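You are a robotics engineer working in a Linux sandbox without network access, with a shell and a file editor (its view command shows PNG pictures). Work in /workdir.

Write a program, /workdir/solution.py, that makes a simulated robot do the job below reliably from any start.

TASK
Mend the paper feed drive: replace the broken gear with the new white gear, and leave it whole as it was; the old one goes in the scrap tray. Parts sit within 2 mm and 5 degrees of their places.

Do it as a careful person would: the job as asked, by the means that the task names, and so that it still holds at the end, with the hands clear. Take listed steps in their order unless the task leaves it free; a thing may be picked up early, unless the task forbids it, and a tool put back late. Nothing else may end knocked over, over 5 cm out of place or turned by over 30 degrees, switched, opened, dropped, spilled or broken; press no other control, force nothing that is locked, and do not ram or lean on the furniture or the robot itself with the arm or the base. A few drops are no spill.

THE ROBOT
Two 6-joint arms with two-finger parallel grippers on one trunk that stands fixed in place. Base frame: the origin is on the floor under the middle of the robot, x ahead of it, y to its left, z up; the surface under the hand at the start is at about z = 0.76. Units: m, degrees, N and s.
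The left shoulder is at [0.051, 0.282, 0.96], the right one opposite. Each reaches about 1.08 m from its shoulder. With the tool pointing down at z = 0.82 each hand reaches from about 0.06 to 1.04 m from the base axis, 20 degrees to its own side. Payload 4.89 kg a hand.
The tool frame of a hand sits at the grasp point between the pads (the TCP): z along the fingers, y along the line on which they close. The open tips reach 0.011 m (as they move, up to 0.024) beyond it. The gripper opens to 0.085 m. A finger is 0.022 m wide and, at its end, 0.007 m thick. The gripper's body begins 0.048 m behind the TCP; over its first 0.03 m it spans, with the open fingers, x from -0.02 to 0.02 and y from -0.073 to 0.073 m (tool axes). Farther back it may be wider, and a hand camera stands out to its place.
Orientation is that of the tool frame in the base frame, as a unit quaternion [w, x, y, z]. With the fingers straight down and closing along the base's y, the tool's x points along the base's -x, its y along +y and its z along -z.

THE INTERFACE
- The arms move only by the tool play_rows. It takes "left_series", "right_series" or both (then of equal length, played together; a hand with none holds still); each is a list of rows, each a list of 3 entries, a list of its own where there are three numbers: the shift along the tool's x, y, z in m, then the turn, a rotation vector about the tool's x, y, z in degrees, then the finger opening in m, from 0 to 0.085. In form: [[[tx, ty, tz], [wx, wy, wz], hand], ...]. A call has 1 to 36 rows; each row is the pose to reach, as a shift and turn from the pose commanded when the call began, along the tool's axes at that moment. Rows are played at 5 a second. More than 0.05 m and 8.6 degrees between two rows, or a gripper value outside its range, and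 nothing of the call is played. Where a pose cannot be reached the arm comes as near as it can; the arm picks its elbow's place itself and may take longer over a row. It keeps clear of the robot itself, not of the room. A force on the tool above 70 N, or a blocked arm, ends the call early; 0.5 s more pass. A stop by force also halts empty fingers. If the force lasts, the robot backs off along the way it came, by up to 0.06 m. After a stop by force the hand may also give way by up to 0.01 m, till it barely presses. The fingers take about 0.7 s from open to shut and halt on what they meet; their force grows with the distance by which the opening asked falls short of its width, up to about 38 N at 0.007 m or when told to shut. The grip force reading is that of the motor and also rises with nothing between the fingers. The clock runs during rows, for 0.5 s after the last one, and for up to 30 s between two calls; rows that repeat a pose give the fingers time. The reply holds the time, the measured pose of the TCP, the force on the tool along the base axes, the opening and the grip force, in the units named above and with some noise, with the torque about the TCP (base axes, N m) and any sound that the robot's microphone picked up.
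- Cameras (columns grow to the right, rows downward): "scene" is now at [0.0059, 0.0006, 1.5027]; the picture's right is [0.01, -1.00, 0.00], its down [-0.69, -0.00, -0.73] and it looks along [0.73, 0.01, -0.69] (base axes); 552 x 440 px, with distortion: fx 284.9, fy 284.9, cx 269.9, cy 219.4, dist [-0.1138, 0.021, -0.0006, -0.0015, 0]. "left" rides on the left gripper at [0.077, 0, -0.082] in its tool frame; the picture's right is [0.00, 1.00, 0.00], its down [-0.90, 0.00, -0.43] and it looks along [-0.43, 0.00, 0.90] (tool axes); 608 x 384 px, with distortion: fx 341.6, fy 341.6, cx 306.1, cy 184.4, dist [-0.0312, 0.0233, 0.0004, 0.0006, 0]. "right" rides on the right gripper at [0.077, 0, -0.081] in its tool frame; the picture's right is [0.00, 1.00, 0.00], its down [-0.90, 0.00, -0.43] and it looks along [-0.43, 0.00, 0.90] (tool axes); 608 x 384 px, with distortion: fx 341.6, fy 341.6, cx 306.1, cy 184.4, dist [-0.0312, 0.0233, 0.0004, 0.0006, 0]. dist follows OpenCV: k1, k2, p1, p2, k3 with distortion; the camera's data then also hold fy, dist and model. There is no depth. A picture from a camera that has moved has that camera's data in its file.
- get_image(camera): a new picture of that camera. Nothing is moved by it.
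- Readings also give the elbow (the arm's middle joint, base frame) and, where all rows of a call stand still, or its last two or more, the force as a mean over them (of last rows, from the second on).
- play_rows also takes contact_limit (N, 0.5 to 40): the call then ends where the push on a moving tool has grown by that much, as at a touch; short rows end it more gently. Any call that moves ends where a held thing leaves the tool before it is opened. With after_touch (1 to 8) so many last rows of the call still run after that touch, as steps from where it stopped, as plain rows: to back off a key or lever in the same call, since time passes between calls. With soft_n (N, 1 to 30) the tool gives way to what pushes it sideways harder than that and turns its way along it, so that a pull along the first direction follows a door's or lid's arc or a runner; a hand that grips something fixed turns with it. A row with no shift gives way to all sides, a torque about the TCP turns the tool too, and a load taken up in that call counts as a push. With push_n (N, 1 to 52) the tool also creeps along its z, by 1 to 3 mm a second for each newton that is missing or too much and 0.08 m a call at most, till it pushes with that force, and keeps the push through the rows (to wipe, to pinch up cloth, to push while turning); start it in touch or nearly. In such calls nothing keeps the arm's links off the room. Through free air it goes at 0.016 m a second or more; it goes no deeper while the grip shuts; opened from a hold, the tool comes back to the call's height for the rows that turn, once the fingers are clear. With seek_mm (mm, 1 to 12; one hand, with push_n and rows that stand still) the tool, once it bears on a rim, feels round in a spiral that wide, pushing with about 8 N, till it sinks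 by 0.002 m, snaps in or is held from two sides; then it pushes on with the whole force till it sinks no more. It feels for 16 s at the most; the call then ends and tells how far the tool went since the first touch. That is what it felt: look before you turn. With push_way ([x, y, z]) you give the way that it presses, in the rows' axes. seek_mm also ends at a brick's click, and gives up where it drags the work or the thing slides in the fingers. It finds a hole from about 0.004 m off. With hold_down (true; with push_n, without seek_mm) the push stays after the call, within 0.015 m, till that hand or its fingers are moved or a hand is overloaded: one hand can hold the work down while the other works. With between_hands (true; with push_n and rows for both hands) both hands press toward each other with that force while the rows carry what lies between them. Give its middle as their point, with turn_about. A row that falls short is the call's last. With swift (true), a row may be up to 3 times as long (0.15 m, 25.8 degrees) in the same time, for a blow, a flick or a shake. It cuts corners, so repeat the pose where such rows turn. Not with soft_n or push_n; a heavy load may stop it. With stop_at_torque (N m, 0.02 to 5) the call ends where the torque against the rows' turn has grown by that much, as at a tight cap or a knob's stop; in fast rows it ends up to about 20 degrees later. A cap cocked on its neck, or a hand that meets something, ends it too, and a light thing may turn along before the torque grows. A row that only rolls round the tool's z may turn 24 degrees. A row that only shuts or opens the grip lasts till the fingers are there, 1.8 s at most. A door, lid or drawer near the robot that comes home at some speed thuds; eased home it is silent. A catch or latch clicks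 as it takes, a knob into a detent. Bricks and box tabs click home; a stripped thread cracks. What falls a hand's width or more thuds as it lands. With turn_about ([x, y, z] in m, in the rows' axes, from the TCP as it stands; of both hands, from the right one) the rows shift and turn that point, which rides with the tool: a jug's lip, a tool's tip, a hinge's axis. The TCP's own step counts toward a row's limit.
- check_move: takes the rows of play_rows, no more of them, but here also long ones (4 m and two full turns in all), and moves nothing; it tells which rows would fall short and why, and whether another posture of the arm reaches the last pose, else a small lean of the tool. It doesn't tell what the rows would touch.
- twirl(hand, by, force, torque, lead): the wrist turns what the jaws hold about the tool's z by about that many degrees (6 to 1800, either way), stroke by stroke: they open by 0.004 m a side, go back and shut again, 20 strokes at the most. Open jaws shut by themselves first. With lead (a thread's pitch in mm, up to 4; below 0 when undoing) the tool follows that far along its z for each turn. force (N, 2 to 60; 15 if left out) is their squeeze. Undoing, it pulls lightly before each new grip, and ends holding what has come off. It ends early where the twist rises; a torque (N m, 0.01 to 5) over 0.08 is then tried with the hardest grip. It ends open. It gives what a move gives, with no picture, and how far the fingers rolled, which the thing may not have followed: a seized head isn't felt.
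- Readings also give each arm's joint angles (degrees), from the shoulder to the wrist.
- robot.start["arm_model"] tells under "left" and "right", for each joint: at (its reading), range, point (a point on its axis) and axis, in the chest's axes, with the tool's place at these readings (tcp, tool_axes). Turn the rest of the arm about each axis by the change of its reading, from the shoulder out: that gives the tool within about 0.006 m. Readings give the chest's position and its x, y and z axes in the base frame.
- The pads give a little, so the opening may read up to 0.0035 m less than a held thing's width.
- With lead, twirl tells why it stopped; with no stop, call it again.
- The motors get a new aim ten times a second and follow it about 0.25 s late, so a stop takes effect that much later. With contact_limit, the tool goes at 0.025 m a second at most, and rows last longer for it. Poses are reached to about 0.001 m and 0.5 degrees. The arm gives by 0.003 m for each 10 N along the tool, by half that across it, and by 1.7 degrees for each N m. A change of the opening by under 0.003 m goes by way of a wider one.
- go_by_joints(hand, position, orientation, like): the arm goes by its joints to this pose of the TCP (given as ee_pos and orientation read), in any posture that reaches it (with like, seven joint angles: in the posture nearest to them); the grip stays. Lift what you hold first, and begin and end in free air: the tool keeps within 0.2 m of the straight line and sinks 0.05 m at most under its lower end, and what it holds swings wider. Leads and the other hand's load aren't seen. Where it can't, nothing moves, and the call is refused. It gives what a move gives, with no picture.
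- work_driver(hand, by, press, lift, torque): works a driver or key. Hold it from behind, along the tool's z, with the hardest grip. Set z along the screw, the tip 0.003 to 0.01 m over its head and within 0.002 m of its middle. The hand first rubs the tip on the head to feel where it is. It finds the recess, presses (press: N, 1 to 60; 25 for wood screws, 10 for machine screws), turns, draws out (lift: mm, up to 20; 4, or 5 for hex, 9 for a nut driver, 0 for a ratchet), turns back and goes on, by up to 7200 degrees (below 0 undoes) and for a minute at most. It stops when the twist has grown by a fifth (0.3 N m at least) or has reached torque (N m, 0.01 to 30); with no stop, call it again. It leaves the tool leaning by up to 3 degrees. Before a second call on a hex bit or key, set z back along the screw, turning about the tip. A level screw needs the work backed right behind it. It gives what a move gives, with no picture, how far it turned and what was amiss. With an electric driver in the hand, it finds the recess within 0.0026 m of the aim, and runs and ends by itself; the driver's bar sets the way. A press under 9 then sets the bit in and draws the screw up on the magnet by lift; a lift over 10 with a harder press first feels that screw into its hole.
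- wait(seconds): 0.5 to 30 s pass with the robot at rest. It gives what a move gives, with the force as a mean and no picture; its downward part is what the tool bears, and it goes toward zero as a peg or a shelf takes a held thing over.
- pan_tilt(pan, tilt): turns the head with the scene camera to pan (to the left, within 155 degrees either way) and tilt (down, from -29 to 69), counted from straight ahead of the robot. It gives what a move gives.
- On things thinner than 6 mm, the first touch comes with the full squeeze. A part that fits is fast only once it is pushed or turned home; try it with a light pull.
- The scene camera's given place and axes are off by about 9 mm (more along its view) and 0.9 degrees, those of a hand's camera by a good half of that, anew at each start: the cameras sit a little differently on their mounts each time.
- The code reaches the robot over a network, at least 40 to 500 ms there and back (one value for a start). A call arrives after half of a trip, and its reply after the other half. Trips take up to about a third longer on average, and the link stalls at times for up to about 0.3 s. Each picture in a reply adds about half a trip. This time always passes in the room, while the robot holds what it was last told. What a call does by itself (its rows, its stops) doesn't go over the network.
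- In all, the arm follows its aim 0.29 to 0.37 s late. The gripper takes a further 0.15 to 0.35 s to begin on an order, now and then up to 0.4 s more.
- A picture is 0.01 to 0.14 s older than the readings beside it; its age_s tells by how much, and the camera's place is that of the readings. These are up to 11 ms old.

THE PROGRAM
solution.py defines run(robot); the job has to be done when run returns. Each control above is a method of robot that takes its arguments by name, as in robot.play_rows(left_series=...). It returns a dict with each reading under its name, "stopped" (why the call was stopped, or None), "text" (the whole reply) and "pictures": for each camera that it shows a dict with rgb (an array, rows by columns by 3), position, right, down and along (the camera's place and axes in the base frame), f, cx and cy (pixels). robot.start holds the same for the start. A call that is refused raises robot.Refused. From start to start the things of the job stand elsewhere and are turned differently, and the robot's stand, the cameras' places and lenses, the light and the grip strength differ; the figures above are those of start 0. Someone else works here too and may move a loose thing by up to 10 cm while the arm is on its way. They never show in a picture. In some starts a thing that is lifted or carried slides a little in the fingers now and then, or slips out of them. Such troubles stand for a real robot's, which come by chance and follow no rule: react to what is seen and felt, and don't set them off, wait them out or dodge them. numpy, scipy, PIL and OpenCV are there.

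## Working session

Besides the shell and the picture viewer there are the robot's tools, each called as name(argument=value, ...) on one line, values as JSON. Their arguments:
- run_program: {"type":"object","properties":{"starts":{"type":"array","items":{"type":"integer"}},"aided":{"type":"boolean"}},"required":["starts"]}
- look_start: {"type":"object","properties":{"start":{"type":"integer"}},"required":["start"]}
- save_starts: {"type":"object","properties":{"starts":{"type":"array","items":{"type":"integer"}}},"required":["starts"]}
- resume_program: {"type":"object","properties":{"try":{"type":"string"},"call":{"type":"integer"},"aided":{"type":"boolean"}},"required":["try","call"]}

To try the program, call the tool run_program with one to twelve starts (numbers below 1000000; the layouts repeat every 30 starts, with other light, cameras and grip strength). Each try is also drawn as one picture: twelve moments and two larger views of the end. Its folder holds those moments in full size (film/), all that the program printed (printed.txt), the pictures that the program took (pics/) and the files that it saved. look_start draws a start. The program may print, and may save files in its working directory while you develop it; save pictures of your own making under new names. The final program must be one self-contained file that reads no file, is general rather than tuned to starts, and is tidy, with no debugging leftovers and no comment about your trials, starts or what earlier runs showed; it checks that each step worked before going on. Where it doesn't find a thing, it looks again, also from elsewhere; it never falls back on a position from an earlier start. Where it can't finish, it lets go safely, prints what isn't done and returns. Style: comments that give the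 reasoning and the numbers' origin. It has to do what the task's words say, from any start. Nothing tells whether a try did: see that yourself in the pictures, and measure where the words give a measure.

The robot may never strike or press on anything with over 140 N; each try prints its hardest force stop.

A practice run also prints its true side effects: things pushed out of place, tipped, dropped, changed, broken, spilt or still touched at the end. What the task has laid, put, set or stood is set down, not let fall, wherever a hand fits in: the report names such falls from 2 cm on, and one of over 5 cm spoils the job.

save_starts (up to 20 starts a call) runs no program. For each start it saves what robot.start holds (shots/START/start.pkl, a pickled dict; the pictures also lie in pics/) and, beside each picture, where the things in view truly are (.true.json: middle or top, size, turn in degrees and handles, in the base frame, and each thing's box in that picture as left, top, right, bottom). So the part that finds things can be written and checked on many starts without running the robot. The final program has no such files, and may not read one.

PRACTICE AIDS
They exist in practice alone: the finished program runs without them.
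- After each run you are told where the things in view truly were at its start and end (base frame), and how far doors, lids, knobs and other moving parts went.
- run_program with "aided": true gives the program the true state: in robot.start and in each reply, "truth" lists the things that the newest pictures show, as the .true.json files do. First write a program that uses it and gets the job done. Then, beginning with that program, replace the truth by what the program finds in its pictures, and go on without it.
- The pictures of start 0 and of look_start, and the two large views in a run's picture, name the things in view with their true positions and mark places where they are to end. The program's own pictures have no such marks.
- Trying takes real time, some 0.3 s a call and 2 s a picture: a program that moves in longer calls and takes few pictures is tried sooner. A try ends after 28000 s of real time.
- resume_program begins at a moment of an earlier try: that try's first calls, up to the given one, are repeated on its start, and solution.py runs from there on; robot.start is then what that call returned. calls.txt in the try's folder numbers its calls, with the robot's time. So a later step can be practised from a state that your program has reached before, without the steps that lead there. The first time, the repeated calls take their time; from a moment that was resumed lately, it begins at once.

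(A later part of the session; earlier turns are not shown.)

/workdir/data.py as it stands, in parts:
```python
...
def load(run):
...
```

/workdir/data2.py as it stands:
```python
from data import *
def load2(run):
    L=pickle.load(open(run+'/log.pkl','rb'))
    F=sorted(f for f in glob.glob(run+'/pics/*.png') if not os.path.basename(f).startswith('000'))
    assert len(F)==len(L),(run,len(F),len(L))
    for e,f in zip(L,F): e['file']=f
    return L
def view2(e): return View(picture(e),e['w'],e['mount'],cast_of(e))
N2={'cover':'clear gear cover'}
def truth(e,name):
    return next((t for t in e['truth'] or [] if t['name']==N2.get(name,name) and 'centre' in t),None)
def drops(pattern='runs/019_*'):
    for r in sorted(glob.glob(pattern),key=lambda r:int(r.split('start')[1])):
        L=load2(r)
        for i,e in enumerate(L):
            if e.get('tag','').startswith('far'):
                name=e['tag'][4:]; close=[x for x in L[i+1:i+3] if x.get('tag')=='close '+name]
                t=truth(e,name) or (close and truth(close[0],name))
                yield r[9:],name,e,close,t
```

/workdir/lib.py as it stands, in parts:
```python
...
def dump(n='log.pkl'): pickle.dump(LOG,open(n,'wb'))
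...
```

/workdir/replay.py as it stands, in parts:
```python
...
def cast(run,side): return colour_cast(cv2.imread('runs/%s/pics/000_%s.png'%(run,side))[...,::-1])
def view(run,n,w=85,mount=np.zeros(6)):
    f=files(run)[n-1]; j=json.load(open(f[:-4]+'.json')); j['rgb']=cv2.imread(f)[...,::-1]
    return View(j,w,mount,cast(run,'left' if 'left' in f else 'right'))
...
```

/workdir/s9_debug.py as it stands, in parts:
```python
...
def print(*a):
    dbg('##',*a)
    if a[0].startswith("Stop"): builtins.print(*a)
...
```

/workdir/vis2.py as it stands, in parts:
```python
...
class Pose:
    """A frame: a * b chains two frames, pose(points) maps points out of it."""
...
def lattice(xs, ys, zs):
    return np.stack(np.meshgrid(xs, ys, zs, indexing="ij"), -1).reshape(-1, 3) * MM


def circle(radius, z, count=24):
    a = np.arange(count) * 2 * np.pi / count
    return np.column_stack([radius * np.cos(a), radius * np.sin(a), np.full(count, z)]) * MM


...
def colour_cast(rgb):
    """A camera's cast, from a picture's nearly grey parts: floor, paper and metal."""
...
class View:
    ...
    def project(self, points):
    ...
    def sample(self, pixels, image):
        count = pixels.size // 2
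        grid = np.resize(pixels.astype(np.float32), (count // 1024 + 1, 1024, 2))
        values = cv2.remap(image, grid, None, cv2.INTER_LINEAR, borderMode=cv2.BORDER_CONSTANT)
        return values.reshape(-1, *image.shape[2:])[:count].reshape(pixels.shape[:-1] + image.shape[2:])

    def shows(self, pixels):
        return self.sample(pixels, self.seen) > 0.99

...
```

```bash
cd /workdir; cat s3_arm.py; cat replay.py; cat show.py; cat s9_debug.py
```

```text
# ---------------------------------------------------------------- the arms

class Setback(Exception):
    """A step did not go as planned; the transfer goes on from a fresh look."""


class Stuck(Exception):
    """Nothing more can be tried."""


def rise(points, columns, beside, over):
    """How far the points must rise to be `over` above all columns that are nearer than `beside` (all in mm)."""
    x, y, yaw, half_x, half_y, radius, slope, top = columns.T
    dx, dy = points[:, :1] - x, points[:, 1:2] - y
    ahead, aside = dx * np.cos(yaw) + dy * np.sin(yaw), dy * np.cos(yaw) - dx * np.sin(yaw)
    u, v = np.abs(ahead) - half_x, np.abs(aside) - half_y
    gap = np.where((u > 0) & (v > 0), np.hypot(u, v), np.maximum(u, v)) - radius
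    top = top + slope * np.minimum(ahead + beside * MM, half_x)
    return np.max((top - points[:, 2:]) / MM + over, where=gap < beside * MM, initial=0)


def between(stops, step):
    """Poses from stop to stop, at most `step` mm and 7 degrees apart. The heading never passes 180."""
    way, stops = [], [np.r_[pose.p, heading_of(pose), lean_of(pose), roll_of(pose)] for pose in stops]
    for a, b in zip(stops, stops[1:]):
        count = int(max(np.linalg.norm((b - a)[:3]) / MM / step, np.linalg.norm((b - a)[3:]) / 7)) + 1
        way += [Pose(each[:3], downward(*each[3:])) for each in np.linspace(a, b, count + 1)[1:]]
    return way


class Arm:
    """One arm. `aim` is the pose last commanded and `pose` the one measured; widths are in mm."""

    def __init__(self, robot, side):
        self.robot, self.side, self.sign = robot, side, 1 if side == "left" else -1
        self.note(robot.start)
        self.aim, self.opening = self.pose, 85
        self.mount, self.cast = np.zeros(6), colour_cast(robot.start["pictures"][side]["rgb"])
        # The part held, the grip on it, and how often it failed to seat in this grip.
        self.load, self.grip, self.misses = None, None, 0
        self.heard = ""

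    def note(self, reply):
        w, x, y, z = reply[self.side + "_orientation"]
        self.pose = Pose(reply[self.side + "_ee_pos"], Rotation.from_quat([x, y, z, w]).as_matrix())
        self.width, self.pull = reply[self.side + "_grip_width"] / MM, -reply[self.side + "_ft_force"][2]

    def reaches(self, tool, slack=0):
        """From the arm model: upper arm and forearm span 817 mm, of which 14 less `slack` are kept in hand.

        The wrist's joints lie 0.242 m behind the TCP, 0.133 m beside the arm's plane and 0.1 m apart;
        the first of them must stay 0.1 m above the table."""
        wrist = tool.p - 0.242 * tool.R[:, 2] - (0.06, 0.42 * self.sign, 0.96)
        bearing = np.arctan2(wrist[1], wrist[0]) + self.sign * np.arcsin(min(1, 0.133 / np.hypot(*wrist[:2])))
        out = np.array([np.cos(bearing), np.sin(bearing), 0])
        joint = wrist - 0.1 * unit(np.cross(tool.R[:, 2], np.cross(UP, out)))
        return (np.hypot(joint @ out, joint[2]) / MM < 817 - 14 + slack and abs(heading_of(tool)) < 137 + slack
                and 0.96 + joint[2] > TABLE_Z + 0.1 - slack * MM)

    def points(self, opening):
        """The hand, on its way from its present width to `opening`, and its load, in the tool frame."""
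        if self.load:
            return np.vstack([hand_points(self.width, self.width), self.grip.pose.inv()(self.load.outline)])
        return hand_points(min(self.width, opening), max(self.width, opening))

    def height_over(self, tool):
        return (self.pose.p[2] - tool.p[2]) / MM

    def look(self):
        return View(self.robot.get_image(camera=self.side)["pictures"][self.side], self.width, self.mount, self.cast)

    def play(self, poses, **options):
        """One call of play_rows. Returns whether all of it was played."""
        steps = [self.aim.step_to(pose) for pose in poses]
        rows = [[(step[:3] * MM).tolist(), step[3:].tolist(), self.opening * MM] for step in steps]
        reply = self.robot.play_rows(**{self.side + "_series": rows}, **options)
        self.note(reply)
        self.heard += "".join(line for line in reply["text"].splitlines() if line.startswith("heard"))
        done = not reply["stopped"] and "out of reach" not in reply["text"]
        self.aim = poses[-1] if done and "push_n" not in options else self.pose
        if self.load:
            part, part.pose = self.load, self.pose * self.grip.pose.inv()
            if self.width < self.grip.width - 5 or "left the tool" in reply["text"]:
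                self.load, part.lost, part.pose = None, True, part.pose.at_height_of(Pose(TABLE_Z * UP))
                raise Setback(f"the {part.name} slipped out of the fingers")
        return done

    def move(self, *goals, step=30, rest=1, **options):
        """Through the goals in rows of `step` mm, then `rest` rows to settle. Returns whether it got there."""
        stops = [self.aim, *goals]
        poses = between(stops, step) + stops[-1:] * rest
        return all(self.play(poses[i:i + 36], **options) for i in range(0, len(poses), 36))

    def align(self, tolerance):
        """The joints stick and slip by a millimetre or two: take most of what is left as the aim's error."""
        goal = self.aim
        for _ in range(3):
            if self.pose.near(goal, tolerance, 0.7):
                break
            self.aim = goal.nudged(0.7 * goal.step_to(self.pose))
            self.move(goal, step=2)

    def spread(self, opening):
        self.opening = opening
        self.move(rest=3)
import glob, os, json, cv2, numpy as np, importlib
import final as F
from final import *
np.set_printoptions(suppress=True, linewidth=200, precision=1, floatmode='fixed')
def files(run): return sorted(f for f in glob.glob('runs/'+run+'/pics/*.png') if not os.path.basename(f).startswith('000'))
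def cast(run,side): return colour_cast(cv2.imread('runs/%s/pics/000_%s.png'%(run,side))[...,::-1])
def view(run,n,w=85,mount=np.zeros(6)):
    f=files(run)[n-1]; j=json.load(open(f[:-4]+'.json')); j['rgb']=cv2.imread(f)[...,::-1]
    return View(j,w,mount,cast(run,'left' if 'left' in f else 'right'))
def ps(p): return 'None' if not p else '%s yaw %.1f tilt %.1f'%(p.p/MM,p.yaw,p.tilt)
def draw(v,pairs,k=2,box=None):
    im=cv2.resize(np.clip(v.rgb,0,255).astype(np.uint8),None,fx=k,fy=k,interpolation=cv2.INTER_CUBIC)
    for pts,col in pairs:
        for u in v.project(pts): cv2.circle(im,tuple(np.round((u+0.5)*k*16-8).astype(int)),16,col,-1,cv2.LINE_AA,4)
    if box: im=im[box[1]*k:box[3]*k,box[0]*k:box[2]*k]
    return im[::-1,::-1].copy()
def save(ims,f,cols=2):
    while len(ims)%cols: ims.append(0*ims[0])
    cv2.imwrite(f,np.vstack([np.hstack(ims[i:i+cols]) for i in range(0,len(ims),cols)])[...,::-1])
from data import *
import sys,json
run=sys.argv[1]; F=sorted(f for f in glob.glob('runs/'+run+'/pics/*.png') if not os.path.basename(f).startswith('000'))
sel=[int(a) for a in sys.argv[2:]]; ims=[]
for n in sel:
    f=F[n-1]; j=json.load(open(f[:-4]+'.json')); print(n,os.path.basename(f),np.array(j['position'])*1000,j['along'])
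    ims.append(label(upright(cv2.imread(f)[...,::-1]),str(n)))
sheet(ims,'pics/z1.png',3 if len(ims)>4 else 2)

# ================================================================ development only
import builtins, pickle, time, traceback
np.set_printoptions(suppress=True, linewidth=220, precision=1, floatmode='fixed')
LOG=[]; TRUTH={}; STATE=dict(n=0,job=None,calls=0)
NAMES={'cover':'clear gear cover','blue gear':'blue gear','broken gear':'broken gear','white gear':'white gear','peg board':'gear peg board','scrap tray':'scrap tray'}
def dbg(*a):
    with open('debug.txt','a') as f: builtins.print(*a,file=f)
def print(*a):
    dbg('##',*a)
    if a[0].startswith("Stop"): builtins.print(*a)
def true_err(name,pose):
    t=TRUTH.get(NAMES.get(name))
    if not t or not pose: return ''
    h={'cover':18,'blue gear':13.5,'broken gear':11,'white gear':11}.get(name,0)
    e=(pose((0,0,h*MM))-t['centre'])/MM
    return 'err %s true tilt %s yaw %s'%(e if h else e[:2],t['tilt'],t['yaw']+90)
def ps(p): return 'None' if not p else '%s yaw %.1f tilt %.1f'%(p.p/MM,p.yaw,p.tilt)
class Spy:
    def __init__(s,robot): s.r=robot; s.start=robot.start; s.Refused=robot.Refused
    def play_rows(s,**k):
        STATE['calls']+=1; r=s.r.play_rows(**k); STATE['reply']=r; return r
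    def get_image(s,camera):
        STATE['calls']+=1; r=s.r.get_image(camera=camera); STATE['n']+=1
        for t in r.get('truth') or []:
            if 'centre' in t: TRUTH[t['name']]=t
        job=STATE['job']; arm=job.arm
        LOG.append(dict(n=STATE['n'],side=camera,w=arm.width,mount=arm.mount,cast=arm.cast,pic={k:v for k,v in r['pictures'][camera].items() if k!='rgb'},truth=r.get('truth'),
            by=[f.name for f in traceback.extract_stack()[-7:-2]],
            poses={t.name:(t.pose.p,t.pose.R) for t in job.parts+job.supports if t.pose},after={}))
        return r
def wrap_method(cls,name,after):
    f=getattr(cls,name)
    def g(self,*a,**k):
        t=time.process_time(); r=f(self,*a,**k); after(self,r,time.process_time()-t,*a,**k); return r
    setattr(cls,name,g)
def _play(arm,r,t,poses,**o):
    R=STATE['reply']
    extra=[l[:70] for l in R['text'].split('\n') if not l.startswith(('left_','right_','chest','head','time_s','left joints','right joints'))]
    dbg('   ',STATE['calls'],arm.side[0],traceback.extract_stack()[-5].name,traceback.extract_stack()[-6].name,'t%.0f'%R['time_s'],len(poses),arm.pose.p/MM,'h%.0f'%heading_of(arm.pose),'e',(arm.pose.p-poses[-1].p)/MM,'F',np.array(R[arm.side+'_ft_force']),'w%.1f'%arm.width,*extra)
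wrap_method(Arm,'play',_play)
def _measure(kind):
    def f(self,r,t,*a):
        pose,share=r
        if LOG and pose: LOG[-1]['after'][self.name]=(pose.p,pose.R,share)
        dbg('  pic',STATE['n'],kind,self.name,ps(pose),'share %.2f'%share,'step',self.pose.step_to(pose) if pose else '',true_err(self.name,pose),'%.1fs'%t)
    return f
for c in (Gear,Cover):
    for k in ('standing','placed','held','identify'):
        if hasattr(c,k): wrap_method(c,k,_measure(k))
    if hasattr(c,'glimpses'): wrap_method(c,'glimpses',lambda s,r,t,*a:dbg('  pic',STATE['n'],'glimpses',s.name,[(g.p/MM).round().tolist() for g in r],TRUTH.get(NAMES[s.name],{}).get('centre'),'%.1fs'%t))
for c in (Board,Tray): wrap_method(c,'refine',lambda s,r,t,*a:dbg('  pic',STATE['n'],'refine',s.name,ps(r),s.pose.step_to(r) if r else '',true_err(s.name,r)))
wrap_method(Support,'spot',lambda s,r,t,*a:dbg('  spot',s.name,'%.2f'%r[1],ps(r[0]),true_err(s.name,r[0])))
wrap_method(Drive,'calibrate',lambda s,r,t,v:dbg('  CAL',len(v),r[0],ps(r[1]),'share %.2f'%r[2],'%.1fs'%t))
wrap_method(Job,'plan',lambda s,r,t,part,*a:dbg('PLAN',part.name,'none' if not r else ' '.join(map(str,(r[0].side,'h%.0f'%heading_of(part.pose*r[1].pose),type(a[0]).__name__,'lean%.0f'%lean_of(part.pose*r[1].pose),'roll%.0f'%roll_of(part.pose*r[1].pose),'rho%.0f'%lean_of(r[1].pose),r[1].pose.p/MM,'w%.0f/%.0f'%(r[1].width,r[1].opening)))),'%.1fs'%t))
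wrap_method(Job,'__init__',lambda s,r,t,*a:STATE.update(job=s))
_run=run
def run(robot):
    try: _run(Spy(robot))
    finally: pickle.dump(LOG,open('log.pkl','wb'))
```

```bash
cd /workdir; head -c 29000 s4_job.py
```

```text
# ---------------------------------------------------------------- the job

HOVER = 44  # mm above a seat: 14 over the tallest shaft, and near enough to make out the teeth
SURE = 0.5  # share of its edges that a part must show; wrong fits stay below that
# Table points to look at, the likeliest first: together they cover all that the arms reach.
LOOKOUTS = [(0.8, 0.3), (0.82, 0), (0.8, -0.3), (0.9, 0.1), (0.9, -0.1), (0.65, 0.15), (0.65, -0.15),
            (0.8, 0.5), (0.8, -0.5)]


class Goal(namedtuple("Goal", "support seats leeway pin push click aside", defaults=[0, 4, "", False])):
    """Where a part is to go: any of the `seats`, given as (cost, pose in the support's frame).

    `leeway` is how far it may be off: sideways and in height (mm), and in tilt (degrees); `pin` is the
    height of the shaft or posts that it slides down, `push` the force and `click` the sound that seat it.
    `aside` marks a place that only keeps the part out of the way: a free spot on the table does as well."""

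    def holds(self, pose):
        gaps = [(self.support.pose * seat).inv() * pose for _, seat in self.seats]
        return any(np.all(np.abs([np.hypot(*gap.p[:2]) / MM, gap.p[2] / MM, gap.tilt]) < self.leeway) for gap in gaps)

    def grip_cost(self, part, grip):
        """A push through a slanting or off-centre grip would swing the part in the fingers."""
        if self.pin and (abs(lean_of(grip.pose)) > 36 or np.hypot(*grip.pose(UP * 0.02)[:2]) > 30 * MM):
            return np.inf
        return 0

    def seats_for(self, part, grip):
        return self.seats


class Stand(Goal):
    """Bare table. It takes a part in nearly any grip, so here grips are changed and parts turned over."""

    def grip_cost(self, part, grip):
        return np.inf if part.rest(grip) is None else abs(part.rest(grip)) / 3

    def seats_for(self, part, grip):
        """As near to upright as the grip allows; the hand leans to the side, where it has most room."""
        tilted = Pose(R=turn(-grip.pose.R[:, 1], part.rest(grip)))
        points = tilted(part.outline)
        tilted.p -= (*points.mean(0)[:2], points[:, 2].min())
        ways = [flat(0, 0, 0, heading - heading_of(tilted * grip.pose)) * tilted for heading in (90, -90)]
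        return [(cost, seat * way) for cost, seat in self.seats for way in ways]


def spun(cost, seat, extra=0):
    """A gear's seat at every turn; any but the given one costs `extra`."""
    return [(cost + extra * (spin != 0), seat * flat(0, 0, 0, spin)) for spin in Gear.spins]


def backed(tool, way=HOVER):
    return tool.nudged((0, 0, -way, 0, 0, 0))


class Job:
    def __init__(self, robot):
        self.arms = [Arm(robot, "left"), Arm(robot, "right")]
        self.arm = self.arms[1]
        self.supports = self.drive, self.board, self.tray = Drive(), Board(), Tray()
        self.parts = self.cover, self.blue, self.broken, self.white = (
            Cover(), Gear("blue gear", BLUE, 56, 13.2, 18, 27),
            Gear("broken gear", BEIGE, 50, 6.8, 11.7, 22), Gear("white gear", WHITE, 50, 6.8, 11.7, 22))
        self.part, self.overviews = self.cover, []  # the part being worked on; the first views of the table

    # ------------------------------------------------------------ getting about

    def columns(self, without=None, floor=0):
        """All that is known to stand on the table, which counts as `floor` mm higher than it is."""
        things = [thing for thing in self.supports + self.parts if thing.pose and thing is not without]
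        columns = np.array([column(Pose(UP * TABLE_Z), 2000, 2000, 0, floor)]
                           + [each for thing in things for each in thing.columns()])
        # A dropped part may lie on top of anything.
        columns[1:, -1] += 45 * MM * self.part.lost
        return columns

    def route(self, stops, opening):
        """The way through the stops, ramping up and down at 45 degrees over whatever stands in it.

        A load goes low, so that a fall is short."""
        arm = self.arm
        way, points = [arm.aim] + between([arm.aim, *stops], 20 if arm.load else 40), arm.points(opening)
        columns = self.columns(arm.load, 32 if arm.load else 70)
        needs = np.array([rise(pose(points), columns, 15, 14) for pose in way])
        along = np.cumsum([np.hypot(*(b.p - a.p)[:2]) / MM for a, b in zip(way[:1] + way, way)])
        return list(map(Pose.raised, way, np.max(needs - np.abs(along[:, None] - along), axis=1)))

    def travel(self, goal, opening=85):
        arm, way = self.arm, self.route([goal], opening)
        if not all(arm.reaches(pose, 14) for pose in way):
            # A leaning hand swings its wrist wide as it turns; it does so upright and nearer to the robot instead.
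            heading = (heading_of(arm.aim) + heading_of(goal)) / 2
            way = self.route([Pose((arm.aim.p + goal.p) / 2 - (0.12, 0, 0), downward(heading)), goal], opening)
        arm.opening = 0 if arm.load else opening
        if not arm.move(*way, goal, step=24 if arm.load else 48, rest=2):
            raise Setback(f"the {arm.side} arm did not get through")

    def park(self):
        self.travel(Pose((0.5, 0.5 * self.arm.sign, 1.08), downward(0)))

    def use(self, arm):
        """Only one arm is over the table at a time."""
        if arm is not self.arm:
            self.park()
            self.arm = arm

    def viewpoint(self, arm, point, distance, heading):
        """A pose from which the arm's camera looks at the point, with the least lean; None if there is none.

        A load fills the picture from its middle on, so the point is then kept 11 degrees away from that."""
        columns = self.columns(arm.load, (point[2] - TABLE_Z) / MM + 30)
        sight = CAMERA(np.array([0, -0.2 * bool(arm.load), 1]) * distance)
        for lean in range(0, 45, 5):
            R = downward(heading * arm.sign, lean)
            tool = Pose(point - R @ sight, R)
            tool = tool.raised(rise(tool(arm.points(85)), columns, 25, 20))
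            if arm.reaches(tool):
                return tool
        return None

    def views(self, arm, point, distance, headings):
        """Views of the point from those headings that the arm can reach."""
        views = []
        for tool in filter(None, [self.viewpoint(arm, point, distance, heading) for heading in headings]):
            self.use(arm)
            self.travel(tool)
            views.append(arm.look())
        return views

    def look_at(self, point, distance, headings=(0,)):
        """The same, by the arm that reaches more of them."""
        arms = [self.arm] + [arm for arm in self.arms if arm is not self.arm and not self.arm.load]
        arm = max(arms, key=lambda arm: sum(bool(self.viewpoint(arm, point, distance, each)) for each in headings))
        return self.views(arm, point, distance, headings)

    def look_around(self, near):
        """One view after another: round the pose `near` first, then all over the table."""
        for point in ([near.p[:2]] if near else []) + LOOKOUTS:
            yield from self.look_at(np.array([*point, TABLE_Z]), 0.36)

    # ------------------------------------------------------------ finding things

    def survey(self):
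        """Find drive, board and tray; the drive's parts are at their seats, the white gear on a peg."""
        for arm, points in zip(self.arms, (LOOKOUTS[:2], LOOKOUTS[2:3])):
            views = [view for point in points for view in self.views(arm, np.array([*point, TABLE_Z]), 0.5, [0])]
            if not self.drive.pose:
                self.locate(self.drive, views)
                for part, seat in ((self.cover, Pose()), (self.blue, Drive.LAST), (self.broken, Drive.MIDDLE)):
                    part.pose = self.drive.pose * seat
            self.calibrate(arm)
            for view in views:
                view.remount(arm.mount)
            self.overviews += views
        self.drive.measure_room(self.overviews)
        self.locate(self.tray, self.overviews)
        view = self.locate(self.board, self.overviews)
        whiteness, pegs = view.coloured(WHITE), [self.board.pose * peg for peg in Board.PEGS]
        self.white.pose = max(pegs, key=lambda peg: view.sample(view.project(peg(circle(12, 12))), whiteness).sum())

    def locate(self, support, views=()):
        """Find a support, in the views at hand or in new ones; a doubtful find gets a closer look."""
        def spot(views):
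            return best([(None, 0, None)] + [(*support.spot(view), view) for view in views])

        more = self.look_around(support.pose)
        while views is not None:
            pose, score, view = spot(views)
            if 0.4 < score < support.sure:
                pose, score, view = spot(self.look_at(pose.p, 0.28))
            if score >= support.sure:
                self.shift(support, pose, view)
                return view
            views = next(([view] for view in more), None)
        raise Stuck(f"the {support.name} is not to be seen")

    def shift(self, support, pose, view=None):
        """Take a support's new pose, turned as little as its symmetry allows; what stands on it goes along.

        A step too big for a measuring error means that someone has moved it, with or without its parts."""
        if support.pose:
            turned = pose.yaw - support.pose.yaw
            pose = pose * flat(0, 0, 0, wrap(turned, support.symmetry) - turned)
            for part in self.parts:
                if part.pose and part is not self.arm.load and support.bears(part):
                    if support is self.drive or support.is_at(pose):
                        part.pose = pose * support.pose.inv() * part.pose
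                    else:
                        part.pose, part.lost = (part.glimpses(view) + [part.pose])[0].at_height_of(part.pose), True
        support.pose = pose

    def calibrate(self, arm):
        """The camera's stated place is some 5 mm off, too much for a 4 mm shaft; the drive serves as a gauge."""
        for headings in ((0, -45, -90, -125), (-110, -70, -25, 20, 60)):
            views = self.views(arm, self.drive.pose.p, 0.19, headings)
            if len(views) > 1:
                mount, pose, share = self.drive.calibrate(views)
                if share > 0.6:
                    arm.mount = mount
                    self.shift(self.drive, pose)
                    return
        raise Stuck(f"the {arm.side} camera cannot make out the drive")

    def find(self, part):
        """Look for a part that is not where it was: each thing like it gets a close look from three sides."""
        for view in self.look_around(part.pose):
            for support in (self.board, self.tray):
                pose, score = support.spot(view)
                if score >= support.sure:
                    self.shift(support, pose, view)
            others = [other.pose for other in self.parts if other is not part and not other.lost]
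            for guess in part.glimpses(view):
                views = self.look_at(guess.p, part.distance, (50, 0, -70))
                pose, share = part.identify(views, guess) if views else (None, 0)
                if share > SURE and not any(pose.near(other, 4, 181) for other in others):
                    part.pose, part.lost = pose, False
                    if part is self.cover and pose.tilt < 60 and not self.feels_roof():
                        part.pose = pose * OVER.raised(36)
                    return
        raise Stuck(f"the {part.name} is not to be seen")

    def feels_roof(self):
        """The clear cover looks the same upside down; but then shut fingers sink into it."""
        arm = self.arm
        tool = Pose(self.cover.pose((0, 0, 26 * MM)) - arm.aim.R[:, 2] * tip_reach(0) * MM, arm.aim.R)
        self.travel(backed(tool), 0)
        free = arm.move(tool, step=2, contact_limit=3)
        arm.move(backed(tool), step=8)
        return not free

    # ------------------------------------------------------------ planning

    def bare_table(self, part):
        """The goal of standing free on the table, near the drive, with room for the fingers."""
        columns, seats = self.columns(part), []
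        half_x, half_y = part.outline.max(0)[:2] / MM + (28, 15)
        patch = lattice(np.linspace(-half_x, half_x, 12), np.linspace(-half_y, half_y, 16), 1)
        spots = [flat(x, y, -Drive.level) for x, y in product(range(-210, 1, 15), range(-450, 451, 15))]
        patches = np.array([(self.drive.pose * spot)(patch) for spot in spots])
        for spot, points, bare in zip(spots, patches, bareness(self.overviews, patches)):
            if bare > 0.92 and not rise(points, columns, 4, 0):
                cost = np.hypot(*spot.p[:2]) / 0.05 + 2 * bool(rise(points, columns, 18, 0))
                seats.append((cost + 3 * self.arm.misses * RANDOM.random(), spot))
        return Stand(self.drive, sorted(seats, key=lambda seat: seat[0])[:60], (30, 12, 10), aside=True)

    def lies_free(self, part):
        """Is its plan clear of all else on the table?"""
        return not rise(part.pose(part.outline) * (1, 1, 0), self.columns(part)[1:], 5, 0)

    def free_peg(self, part):
        """The goal of a peg near the drive. The gear needs 47 mm to the next part, the fingers like 70."""
        seats = []
        for peg in Board.PEGS:
            place = self.board.pose(peg.p)
            room = min(np.hypot(*(other.pose.p - place)[:2]) for other in self.parts if other is not part) / MM
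            if room > 47:
                seats += spun(np.linalg.norm(place - self.drive.pose.p) / 0.1 + max(0, 70 - room), peg)
        return Goal(self.board, seats, (5, 3, 5), 10, 6, aside=True)

    def scrap(self, part):
        """The goal of lying in the tray, either way up."""
        return Goal(self.tray, spun(0, Pose()) + spun(0, OVER.raised(part.height)), (50, 25, 181))

    def home(self, part):
        """The goal of a part's seat in the drive. The blue gear is best turned as it was."""
        exact = 3, 2.5, 4
        return {self.white: Goal(self.drive, spun(0, Drive.MIDDLE), exact, 24.5, 6),
                self.blue: Goal(self.drive, spun(0, Drive.LAST, extra=4), exact, 30, 6),
                self.cover: Goal(self.drive, [(0, Pose())], exact, 7, 15, "snap")}[part]

    def seat_for(self, arm, part, goal, grip, columns, heading, slack=0):
        """The cheapest of the goal's seats for a part in this grip, and its cost; turning the wrist costs."""
        choices, points = [], hand_points(grip.width, grip.opening)
        for cost, seat in goal.seats_for(part, grip):
            tool = goal.support.pose * seat * grip.pose
            choices.append((cost + abs(heading_of(tool) - heading) / 45 + self.strain(arm, tool), tool, seat))
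        for cost, tool, seat in sorted(choices, key=lambda choice: choice[0]):
            if self.fits(arm, tool, points, columns, slack):
                return cost, seat
        return np.inf, None

    @staticmethod
    def strain(arm, tool):
        """A hand works best with its camera to its own side: that leaves it the most reach over the drive."""
        return abs(heading_of(tool) + 90 * arm.sign) / 90

    @staticmethod
    def fits(arm, tool, points, columns, slack=0):
        """Can the arm work at this pose without touching anything, and leave it both upward and backward?"""
        return (workable(lean_of(tool))
                and all(arm.reaches(pose, slack) for pose in (tool, tool.raised(HOVER), backed(tool)))
                and not any(rise(backed(tool, way)(points), columns, 1.5 - slack / 2, 1 - slack) for way in (0, 22, 44)))

    def plan(self, part, goal, whim, slack):
        """The cheapest (arm, grip) that suits both ends, or None. `whim` adds chance to the costs."""
        columns, plan, least = self.columns(part), None, np.inf
        grips = [(cost + goal.grip_cost(part, grip), grip, part.pose * grip.pose) for cost, grip in part.grips()]
        choices = [(cost + 6 * (arm is not self.arm) + self.strain(arm, tool) + whim * RANDOM.random(), arm, grip, tool)
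                   for cost, grip, tool in grips for arm in self.arms]
        for cost, arm, grip, tool in sorted(choices, key=lambda choice: choice[0]):
            if cost + min((seat[0] for seat in goal.seats), default=np.inf) >= least:
                break
            if self.fits(arm, tool, hand_points(grip.width, grip.opening), columns, slack):
                cost += self.seat_for(arm, part, goal, grip, columns, heading_of(tool))[0]
                if cost < least:
                    plan, least = (arm, grip), cost
        return plan

    # ------------------------------------------------------------ handling

    def bring(self, part, aim, set_down=False):
        """Take the part to the goal that `aim` works out and see it there, whatever goes amiss on the way."""
        self.part = part
        for attempt in range(20):
            try:
                if part.lost:
                    self.find(part)
                goal = aim(part)
                if not self.arm.load:
                    if (set_down and goal.holds(part.pose)) or (goal.aside and self.lies_free(part)):
                        return
                    set_down = False
                    self.take(part, goal, whim=attempt // 2)
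                set_down = self.put(part, goal)
            except Setback as setback:
                print(f"Going on from a fresh look: {setback}.")
            except Stuck:
                if part.lost or self.arm.load or goal.click or not goal.holds(part.pose):
                    raise
                return  # It fell where it was to go, and cannot be gripped again.
        raise Stuck(f"the {part.name} would not go to its place")

    def take(self, part, goal, whim):
        """Where no grip suits the goal too, one will do for the table; the last resort is a tight one."""
        plan = None
        for slack in (0, 2):
            plan = plan or self.plan(part, goal, whim, slack) or self.plan(part, self.bare_table(part), whim, slack)
        if not plan:
            raise Stuck(f"there is no way to grip the {part.name}")
        arm, grip = plan
        self.use(arm)
        self.travel(backed(part.pose * grip.pose), grip.opening)
        arm.align(3)
        expected = part.pose
        self.sight(part, part.standing)
        if part.lost or not part.pose.near(expected, 5, 5):
            raise Setback(f"the {part.name} has moved")
        tool = part.pose * grip.pose
        if arm.move(backed(tool), tool, step=5, contact_limit=10):
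            arm.align(1.4)
            arm.spread(0)
        if abs(arm.width - grip.width) > 3.5 or arm.opening:
            arm.spread(grip.opening)
            arm.move(backed(arm.aim), step=8)
            part.lost = True
            raise Setback(f"the fingers did not get round the {part.name}")
        # The pads draw it to their middle. The first 12 mm are slow: the cover unsnaps, a gear leaves its mesh.
        grip.pose = Pose(arm.pose.inv()(part.pose.p) * (1, 0, 1), grip.pose.R.T).inv()
        arm.load, arm.grip, arm.misses = part, grip, 0
        clear = Pose(self.drive.way_out(part)) * arm.aim
        if not (arm.move(clear.raised(12), step=3, rest=0) and arm.move(clear.raised(HOVER), step=8)):
            self.let_go()
            raise Setback(f"the {part.name} would not come up")

    def sight(self, part, measure):
        pose, share = measure(self.arm.look())
        part.pose, part.lost = (pose, False) if share > SURE else (part.pose, True)

    def check_grip(self):
        """See whether the load has slid in the fingers. Returns the view.

        A small difference is as likely to be the picture's error as the grip's, so it counts half."""
        arm, view = self.arm, self.arm.look()
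        pose, share = arm.load.held(view)
        if share > SURE:
            step = arm.load.pose.step_to(pose)
            arm.load.pose = arm.load.pose.nudged(step / 2 if pose.near(arm.load.pose, 2.5, 2.5) else step)
            arm.grip.pose = arm.load.pose.inv() * arm.pose
        return view

    def put(self, part, goal):
        """Set the load down at the goal or, if this grip will not do, on the table. Returns whether at the goal."""
        arm, wanted = self.arm, goal
        seat = arm.misses < 2 and self.seat_for_load(goal)
        if not seat:
            goal = self.bare_table(part)
            seat = self.seat_for_load(goal)
        if not seat:
            raise Stuck(f"there is nowhere to set the {part.name} down")
        self.travel((goal.support.pose * seat * arm.grip.pose).raised(HOVER))
        arm.align(3)
        view = self.check_grip()
        for gear in self.parts[1:]:
            view.hide(gear.pose(gear.outline))
        pose = goal.support.refine(view)
        if not goal.support.is_at(pose):
            self.locate(goal.support)
            raise Setback(f"the {goal.support.name} has moved")
        self.shift(goal.support, pose, view)
        place = goal.support.pose * seat
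        if not self.lower(place, goal):
            arm.misses += 1
            arm.move(arm.aim.raised(HOVER - (part.pose.p[2] - place.p[2]) / MM), step=5)
            raise Setback(f"the {part.name} did not go home")
        self.let_go()
        if goal.click:
            part.pose = place
        else:
            self.sight(part, part.placed)
        if part.pose.tilt < 2.5 and abs(part.pose.p[2] - place.p[2]) < 2 * MM:
            part.pose = flat(*part.pose.p / MM, part.pose.yaw).at_height_of(place)
        return goal is wanted

    def seat_for_load(self, goal):
        """The slack keeps a grip that is a little off its plan from ruling out the planned seat."""
        arm, part = self.arm, self.arm.load
        if goal.grip_cost(part, arm.grip) == np.inf:
            return None
        return self.seat_for(arm, part, goal, arm.grip, self.columns(part), heading_of(arm.aim), 5)[1]

    def lower(self, place, goal):
        """Down by touch. Returns whether the load can be let go of there.

        What stops on top of its shaft or posts is felt into place, in a 4 mm spiral. A gear that is half
        way down its shaft slides the rest by itself, should the finger tips meet the plate first."""
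        arm, part = self.arm, self.arm.load
        tool, arm.heard = place * arm.grip.pose, ""
        free = arm.move(tool.at_height_of(arm.aim), tool.raised(goal.pin + 5), step=4, rest=2, contact_limit=5)
        if free:
            arm.align(1 if goal.pin else 3)
            free = arm.move(tool.raised(goal.pin - 14), step=1.5, contact_limit=goal.push)
        if not goal.pin:
            return abs(arm.height_over(tool)) < goal.leeway[1]
        if not free and arm.height_over(tool) > goal.pin - 4:
            arm.move(rest=3, push_n=10, seek_mm=4, push_way=(-arm.aim.R[2]).tolist())
        if arm.height_over(tool) > 1 or goal.click not in arm.heard:
            arm.move(arm.aim.at_height_of(tool).raised(-goal.push / 2), step=3, contact_limit=1.5 * goal.push)
        if goal.click:
            return goal.click in arm.heard or self.holds_fast()
        if abs(arm.height_over(tool)) > 2:
            self.check_grip()
        return goal.holds(part.pose.at_height_of(place)) and part.pose.p[2] - place.p[2] < goal.pin / 2 * MM

    def holds_fast(self):
        """A light pull: what has snapped in does not come along."""
        arm, seated = self.arm, self.arm.pose
        for _ in range(20):
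            if arm.pull > 3 or arm.height_over(seated) > 2:
                break
            arm.move(arm.aim.raised(0.6), rest=2)
        return arm.pull > 3

    def let_go(self):
        arm, self.arm.load = self.arm, None
        arm.spread(arm.grip.opening)
        arm.move(backed(arm.aim), step=8, rest=2)

    # ------------------------------------------------------------ the repair

    def steps(self):
        return [("find the things", self.survey),
                ("take the cover off", partial(self.bring, self.cover, self.bare_table)),
                ("take the blue gear off", partial(self.bring, self.blue, self.free_peg)),
                ("scrap the broken gear", partial(self.bring, self.broken, self.scrap)),
                ("fit the white gear", partial(self.bring, self.white, self.home)),
                ("refit the blue gear", partial(self.bring, self.blue, self.home)),
                ("refit the cover", partial(self.bring, self.cover, self.home)),
                ("check the scrap tray", self.check_tray)]

    def check_tray(self):
        """The tray is loose: if someone has moved it meanwhile, the broken gear may not be in it any more."""
        self.locate(self.tray)
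        self.bring(self.broken, self.scrap, set_down=True)

    def withdraw(self):
        """Hands clear. A part still in the fingers is set down first: on bare table, else right below."""
        part = self.arm.load
        try:
            if part:
                self.put(part, self.bare_table(part))
        except (Setback, Stuck):
            if self.arm.load:
                self.arm.move(self.arm.aim.raised((TABLE_Z - part.pose.p[2]) / MM - 12), step=3, contact_limit=4)
                self.let_go()
        self.park()


def run(robot):
    job = Job(robot)
    to_do = job.steps()
    try:
        while to_do:
            name, step = to_do[0]
            step()
            print(f"Done: {name}.")
            del to_do[0]
    except (Setback, Stuck, robot.Refused) as trouble:
        print(f"Stopping, because {trouble}. Not done: {', '.join(name for name, _ in to_do)}.")
    try:
        job.withdraw()
    except (Setback, robot.Refused) as trouble:
        print(f"The hand is not clear of the bench, because {trouble}.")
```

```bash
cd /workdir; tail -c +29001 s4_job.py; python3 show.py 030_start114 18 22 27 12
```

```text
18 072_right.png [ 790.5 -110.3  953. ] [-0.0, 0.4346, -0.9006]
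22 082_right.png [765.9 -99.1 972.7] [0.1443, 0.4044, -0.9031]
27 094_right.png [762.6 -97.8 972.4] [0.1487, 0.4081, -0.9008]
12 033_right.png [ 788.7 -106.9  954.8] [0.001, 0.4297, -0.903]
```

View /workdir/pics/z1.png

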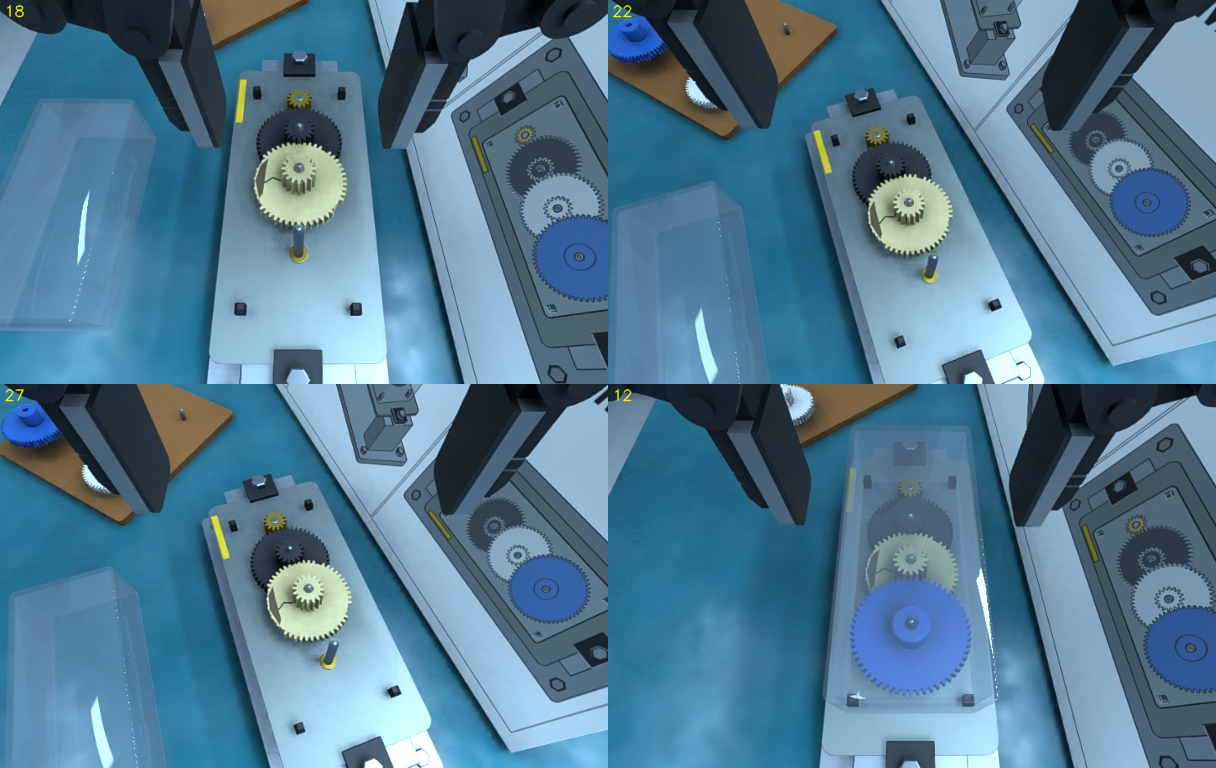

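```bash
cd /workdir; cat > t_114.py <<'E'
from replay import *
import pickle
run='030_start114'
L=pickle.load(open(f'runs/{run}/log.pkl','rb'))
print(cast(run,'left'),cast(run,'right'))
np.set_printoptions(precision=3)
print(cast(run,'left'),cast(run,'right'))
for e in L:
    if e['n'] in (18,22,27):
        v=view(run,e['n'],e['w'],e['mount'])
        p=Pose(*e['after']['broken gear'][:2])
        pts=v.project(p(circle(15,9.25)))
        print(e['n'],np.round(v.sample(pts,v.hsv),2)[::2].tolist())
        print(np.round(v.sample(pts,v.rgb*e['cast']))[::4].tolist())
        print('own cast',colour_cast(v.rgb*e['cast']))
E
python3 t_114.py; cat t_cast.py
```

```text
[1.0 1.0 1.0] [1.0 1.1 0.9]
[0.962 1.004 1.034] [1.025 1.054 0.920]
18 [[145.4600067138672, 0.07999999821186066, 200.4499969482422], [137.11000061035156, 0.07999999821186066, 190.27999877929688], [138.74000549316406, 0.07999999821186066, 192.3000030517578], [137.2100067138672, 0.07999999821186066, 181.17999267578125], [120.56999969482422, 0.07000000029802322, 157.97000122070312], [134.1300048828125, 0.07999999821186066, 183.74000549316406], [148.83999633789062, 0.05999999865889549, 150.72000122070312], [148.0, 0.07999999821186066, 209.2899932861328], [148.0500030517578, 0.07999999821186066, 207.5800018310547], [150.50999450683594, 0.07999999821186066, 205.91000366210938], [153.05999755859375, 0.07999999821186066, 214.82000732421875], [150.69000244140625, 0.07999999821186066, 212.58999633789062]]
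[[190.0, 212.0, 177.0], [181.0, 201.0, 167.0], [150.0, 166.0, 135.0], [179.0, 194.0, 168.0], [197.0, 220.0, 184.0], [205.0, 229.0, 193.0]]
own cast [0.987 1.100 0.913]
22 [[156.22999572753906, 0.07999999821186066, 202.27999877929688], [150.16000366210938, 0.07999999821186066, 192.36000061035156], [145.42999267578125, 0.07999999821186066, 194.58999633789062], [134.25, 0.07999999821186066, 177.94000244140625], [132.3300018310547, 0.07999999821186066, 166.52000427246094], [144.05999755859375, 0.07999999821186066, 185.50999450683594], [159.5800018310547, 0.07000000029802322, 136.4499969482422], [153.75, 0.07999999821186066, 204.2899932861328], [158.24000549316406, 0.07999999821186066, 204.11000061035156], [158.1300048828125, 0.07999999821186066, 202.86000061035156], [160.3300018310547, 0.07999999821186066, 206.19000244140625], [160.17999267578125, 0.07999999821186066, 209.1300048828125]]
[[190.0, 212.0, 180.0], [183.0, 206.0, 171.0], [156.0, 175.0, 143.0], [138.0, 151.0, 130.0], [191.0, 214.0, 181.0], [194.0, 216.0, 184.0]]
own cast [0.982 1.096 0.923]
27 [[154.1300048828125, 0.07999999821186066, 217.35000610351562], [150.9499969482422, 0.07999999821186066, 206.6699981689453], [147.1300048828125, 0.07999999821186066, 208.0500030517578], [140.9199981689453, 0.07999999821186066, 192.97000122070312], [133.36000061035156, 0.07999999821186066, 181.0800018310547], [144.80999755859375, 0.07999999821186066, 200.05999755859375], [159.35000610351562, 0.07000000029802322, 162.75], [157.5399932861328, 0.07999999821186066, 223.3800048828125], [159.25999450683594, 0.07999999821186066, 223.1699981689453], [160.72000122070312, 0.07999999821186066, 223.5399932861328], [161.82000732421875, 0.07999999821186066, 224.25999450683594], [161.0500030517578, 0.07999999821186066, 224.82000732421875]]
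[[206.0, 228.0, 193.0], [196.0, 217.0, 182.0], [173.0, 193.0, 158.0], [193.0, 210.0, 183.0], [211.0, 236.0, 200.0], [213.0, 237.0, 203.0]]
own cast [0.982 1.092 0.930]
from data2 import *
import time
for h,l,r in ((30,20,0),(-100,-60,10)):
    t=Pose(R=downward(h,l,r)); print(heading_of(t),lean_of(t),roll_of(t),np.abs(downward(h,l)-turn(UP,h)@turn((0,1,0),-l)@np.diag([-1.,1,-1])).max())
for r in sorted(glob.glob('runs/022_*'))+sorted(glob.glob('runs/019_*')):
    L=load2(r); out=[]
    for e in L[:3 if '019' in r else 2]:
        v=view2(e); p,s=Drive().spot(v); out.append('%.2f'%s+('' if p and abs(p.yaw)<6 else '!'))
    e=L[1]; v=view2(e); m=v.coloured(TEAL)>0; grey=(v.hsv[...,1]<0.2)&(v.hsv[...,2]>70)&(v.seen>0)&~m
    print(r[9:],cast_of(e),'table',np.median(v.hsv[m],0),'grey',np.median(v.tints[grey][:,:2],0),'drive',*out)
```

View /workdir/runs/030_start114/pics/000_right.png

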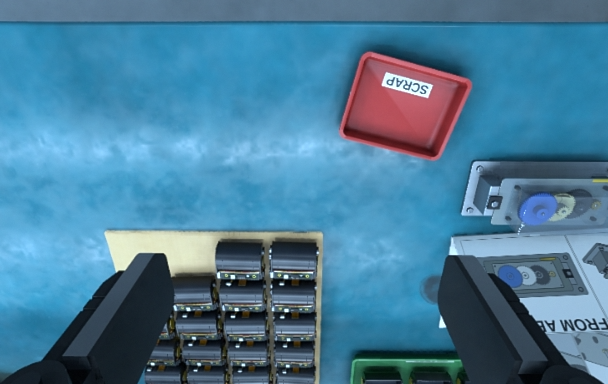

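```bash
cd /workdir; cat > t_cast2.py <<'E'
from replay import *
import pickle
np.set_printoptions(precision=3)
def norm(c): c=np.asarray(c,float); return c/c.mean()
rows={}
for d in sorted(glob.glob('runs/02[2-9]*')+glob.glob('runs/03*')):
    run=d[5:]; st=int(run.split('start')[1])
    if not os.path.exists(d+'/log.pkl'): continue
    L=pickle.load(open(d+'/log.pkl','rb'))
    if not L or 'poses' not in L[0]: continue
    later=[e for e in L if 'drive' in e['poses'] and 'scrap tray' in e['poses']]
    if not later: continue
    drive=Pose(*later[0]['poses']['drive'])
    for side in ('left','right'):
        if (st,side) in rows: continue
        cal=[e for e in L if e['side']==side and 'calibrate' in e['by']]
        mounts=[e['mount'] for e in L if e['side']==side and np.any(e['mount'])]
        if not cal: continue
        px=[]
        for e in cal:
            v=view(run,e['n'],e['w'],mounts[0] if mounts else np.zeros(6)); c=cast(run,side)
            pts=v.project(drive(lattice((-24,-20,-16,16,20,24),(-72,-69,69,72),0)))
            px.append(v.sample(pts,v.rgb*c)[v.shows(pts)])
        px=np.vstack(px); plate=np.median(px/px.mean(1,keepdims=True),0)
        f='runs/%s/pics/000_%s.png'%(run,side); rgb=cv2.imread(f)[...,::-1].astype(np.float32)
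        rows[st,side]=dict(plate=plate,level=np.median(px.mean(1)),old=cast(run,side),f=f,run=run)
pickle.dump(rows,open('casts.pkl','wb'))
for k,r in rows.items(): print(k,r['plate'],'%.0f'%r['level'],r['old']/r['plate'], '!!' if np.ptp(r['old']/r['plate'])>0.1 else '')
E
python3 t_cast2.py > c2.txt; wc -l c2.txt; grep '!!' c2.txt; head -20 c2.txt
```

```text
118 c2.txt
(113, 'left') [0.912 1.008 1.083] 135 [1.059 0.993 0.955] !!
(114, 'right') [0.774 1.026 1.201] 165 [1.325 1.027 0.766] !!
(35, 'left') [0.989 1.025 0.988] 140 [1.024 0.989 0.984] 
(35, 'right') [0.976 1.026 1.006] 156 [1.036 0.987 0.970] 
(36, 'left') [0.922 1.025 1.052] 146 [1.008 0.988 1.005] 
(36, 'right') [0.966 1.016 1.018] 133 [1.004 0.991 1.006] 
(37, 'left') [0.986 1.021 0.996] 152 [1.025 0.983 0.990] 
(37, 'right') [0.955 1.016 1.027] 115 [1.029 0.985 0.991] 
(38, 'left') [0.956 1.026 1.017] 170 [1.024 0.985 0.990] 
(38, 'right') [0.951 1.014 1.031] 148 [1.014 0.986 1.003] 
(39, 'left') [0.996 1.025 0.991] 182 [1.004 0.987 0.995] 
(39, 'right') [0.987 1.022 0.996] 157 [1.020 0.990 0.986] 
(40, 'left') [0.999 1.018 0.996] 187 [1.019 0.986 0.984] 
(40, 'right') [0.954 1.024 1.023] 156 [1.016 0.988 0.997] 
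(41, 'left') [0.944 1.039 1.024] 150 [1.032 0.989 0.974] 
(41, 'right') [0.999 1.034 0.981] 145 [1.016 0.989 0.982] 
(42, 'left') [0.929 1.028 1.041] 160 [1.007 0.987 1.008] 
(42, 'right') [0.935 1.023 1.039] 143 [1.049 0.984 0.974] 
(43, 'left') [0.985 1.022 0.994] 134 [1.015 0.982 1.002] 
(43, 'right') [0.960 1.022 1.014] 127 [1.007 0.987 1.010] 
(45, 'left') [0.949 1.033 1.027] 174 [1.025 0.988 0.980] 
(45, 'right') [0.982 1.023 0.991] 158 [1.016 0.989 1.000] 
```

```bash
cd /workdir; cat > t_cast3.py <<'E'
from replay import *
import pickle
np.set_printoptions(precision=3)
rows=pickle.load(open('casts.pkl','rb'))
P=np.array([r['plate'] for r in rows.values()])
print('plate b/r sorted',np.sort(P[:,2]/P[:,0]).round(2))
print('plate g sorted',np.sort(P[:,1]).round(2)[[0,1,2,-3,-2,-1]])
ims=[cv2.imread(r['f'])[...,::-1].astype(np.float32) for r in rows.values()]
A=np.array(ims); m=A.mean(0); s=(A/(A.mean(-1,keepdims=True)+1)).std(0).sum(-1)
cv2.imwrite('pics/z1.png',np.vstack([m[...,::-1]*1.5,np.dstack([s*600]*3)]).clip(0,255).astype(np.uint8))
def norm(c): return c/c.mean(-1,keepdims=True)
def test(name,f):
    E=np.array([norm(f(im))/r['plate'] for im,r in zip(ims,rows.values())]); med=np.median(E,0); D=np.ptp(E/med,axis=1)
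    print(name,med,'median %.3f'%np.median(D),'worst',np.sort(D)[-5:],[list(rows)[i] for i in np.argsort(D)[-3:]])
test('old',colour_cast)
def table(im):
    px=im.reshape(-1,3); k=(px[:,0]<0.6*px[:,1])&(px[:,1]>50); return np.median(norm(px[k]),0)
test('table',table)
dark=m.mean(-1)<45
test('fingers',lambda im: np.median(im[cv2.erode(dark.astype(np.uint8),np.ones((7,7)))>0],0))
test('fingers mean',lambda im: np.mean(im[cv2.erode(dark.astype(np.uint8),np.ones((15,15)))>0],0))
E
python3 t_cast3.py
```

```text
plate b/r sorted [0.950 0.960 0.970 0.970 0.970 0.970 0.980 0.980 0.990 0.990 0.990 1.000 1.000 1.000 1.000 1.000 1.010 1.010 1.010 1.010 1.010 1.010 1.020 1.020 1.020 1.020 1.030 1.030 1.030 1.030 1.030 1.030 1.040
 1.040 1.040 1.040 1.040 1.040 1.050 1.050 1.050 1.060 1.060 1.060 1.060 1.060 1.060 1.060 1.060 1.060 1.060 1.060 1.070 1.070 1.070 1.070 1.080 1.080 1.080 1.080 1.080 1.080 1.090 1.090 1.090 1.090
 1.100 1.100 1.100 1.110 1.110 1.110 1.110 1.110 1.110 1.110 1.110 1.110 1.110 1.110 1.120 1.120 1.120 1.120 1.120 1.120 1.120 1.120 1.120 1.120 1.130 1.130 1.130 1.140 1.140 1.140 1.150 1.150 1.150
 1.160 1.160 1.170 1.170 1.170 1.180 1.190 1.200 1.200 1.200 1.210 1.210 1.220 1.220 1.230 1.260 1.280 1.310 1.550]
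plate g sorted [0.990 1.000 1.000 1.040 1.040 1.040]
old [1.021 0.987 0.992] median 0.016 worst [0.045 0.052 0.053 0.075 0.525] [(60, 'right'), (113, 'left'), (114, 'right')]
table [0.584 1.132 1.255] median 0.021 worst [0.075 0.078 0.085 0.102 0.111] [(113, 'left'), (114, 'left'), (117, 'right')]
fingers [1.002 0.988 1.005] median 0.027 worst [0.091 0.100 0.100 0.120 0.174] [(60, 'right'), (115, 'right'), (114, 'right')]
fingers mean [1.005 0.985 1.006] median 0.023 worst [0.091 0.136 0.158 0.166 0.384] [(43, 'left'), (114, 'right'), (99, 'left')]
```

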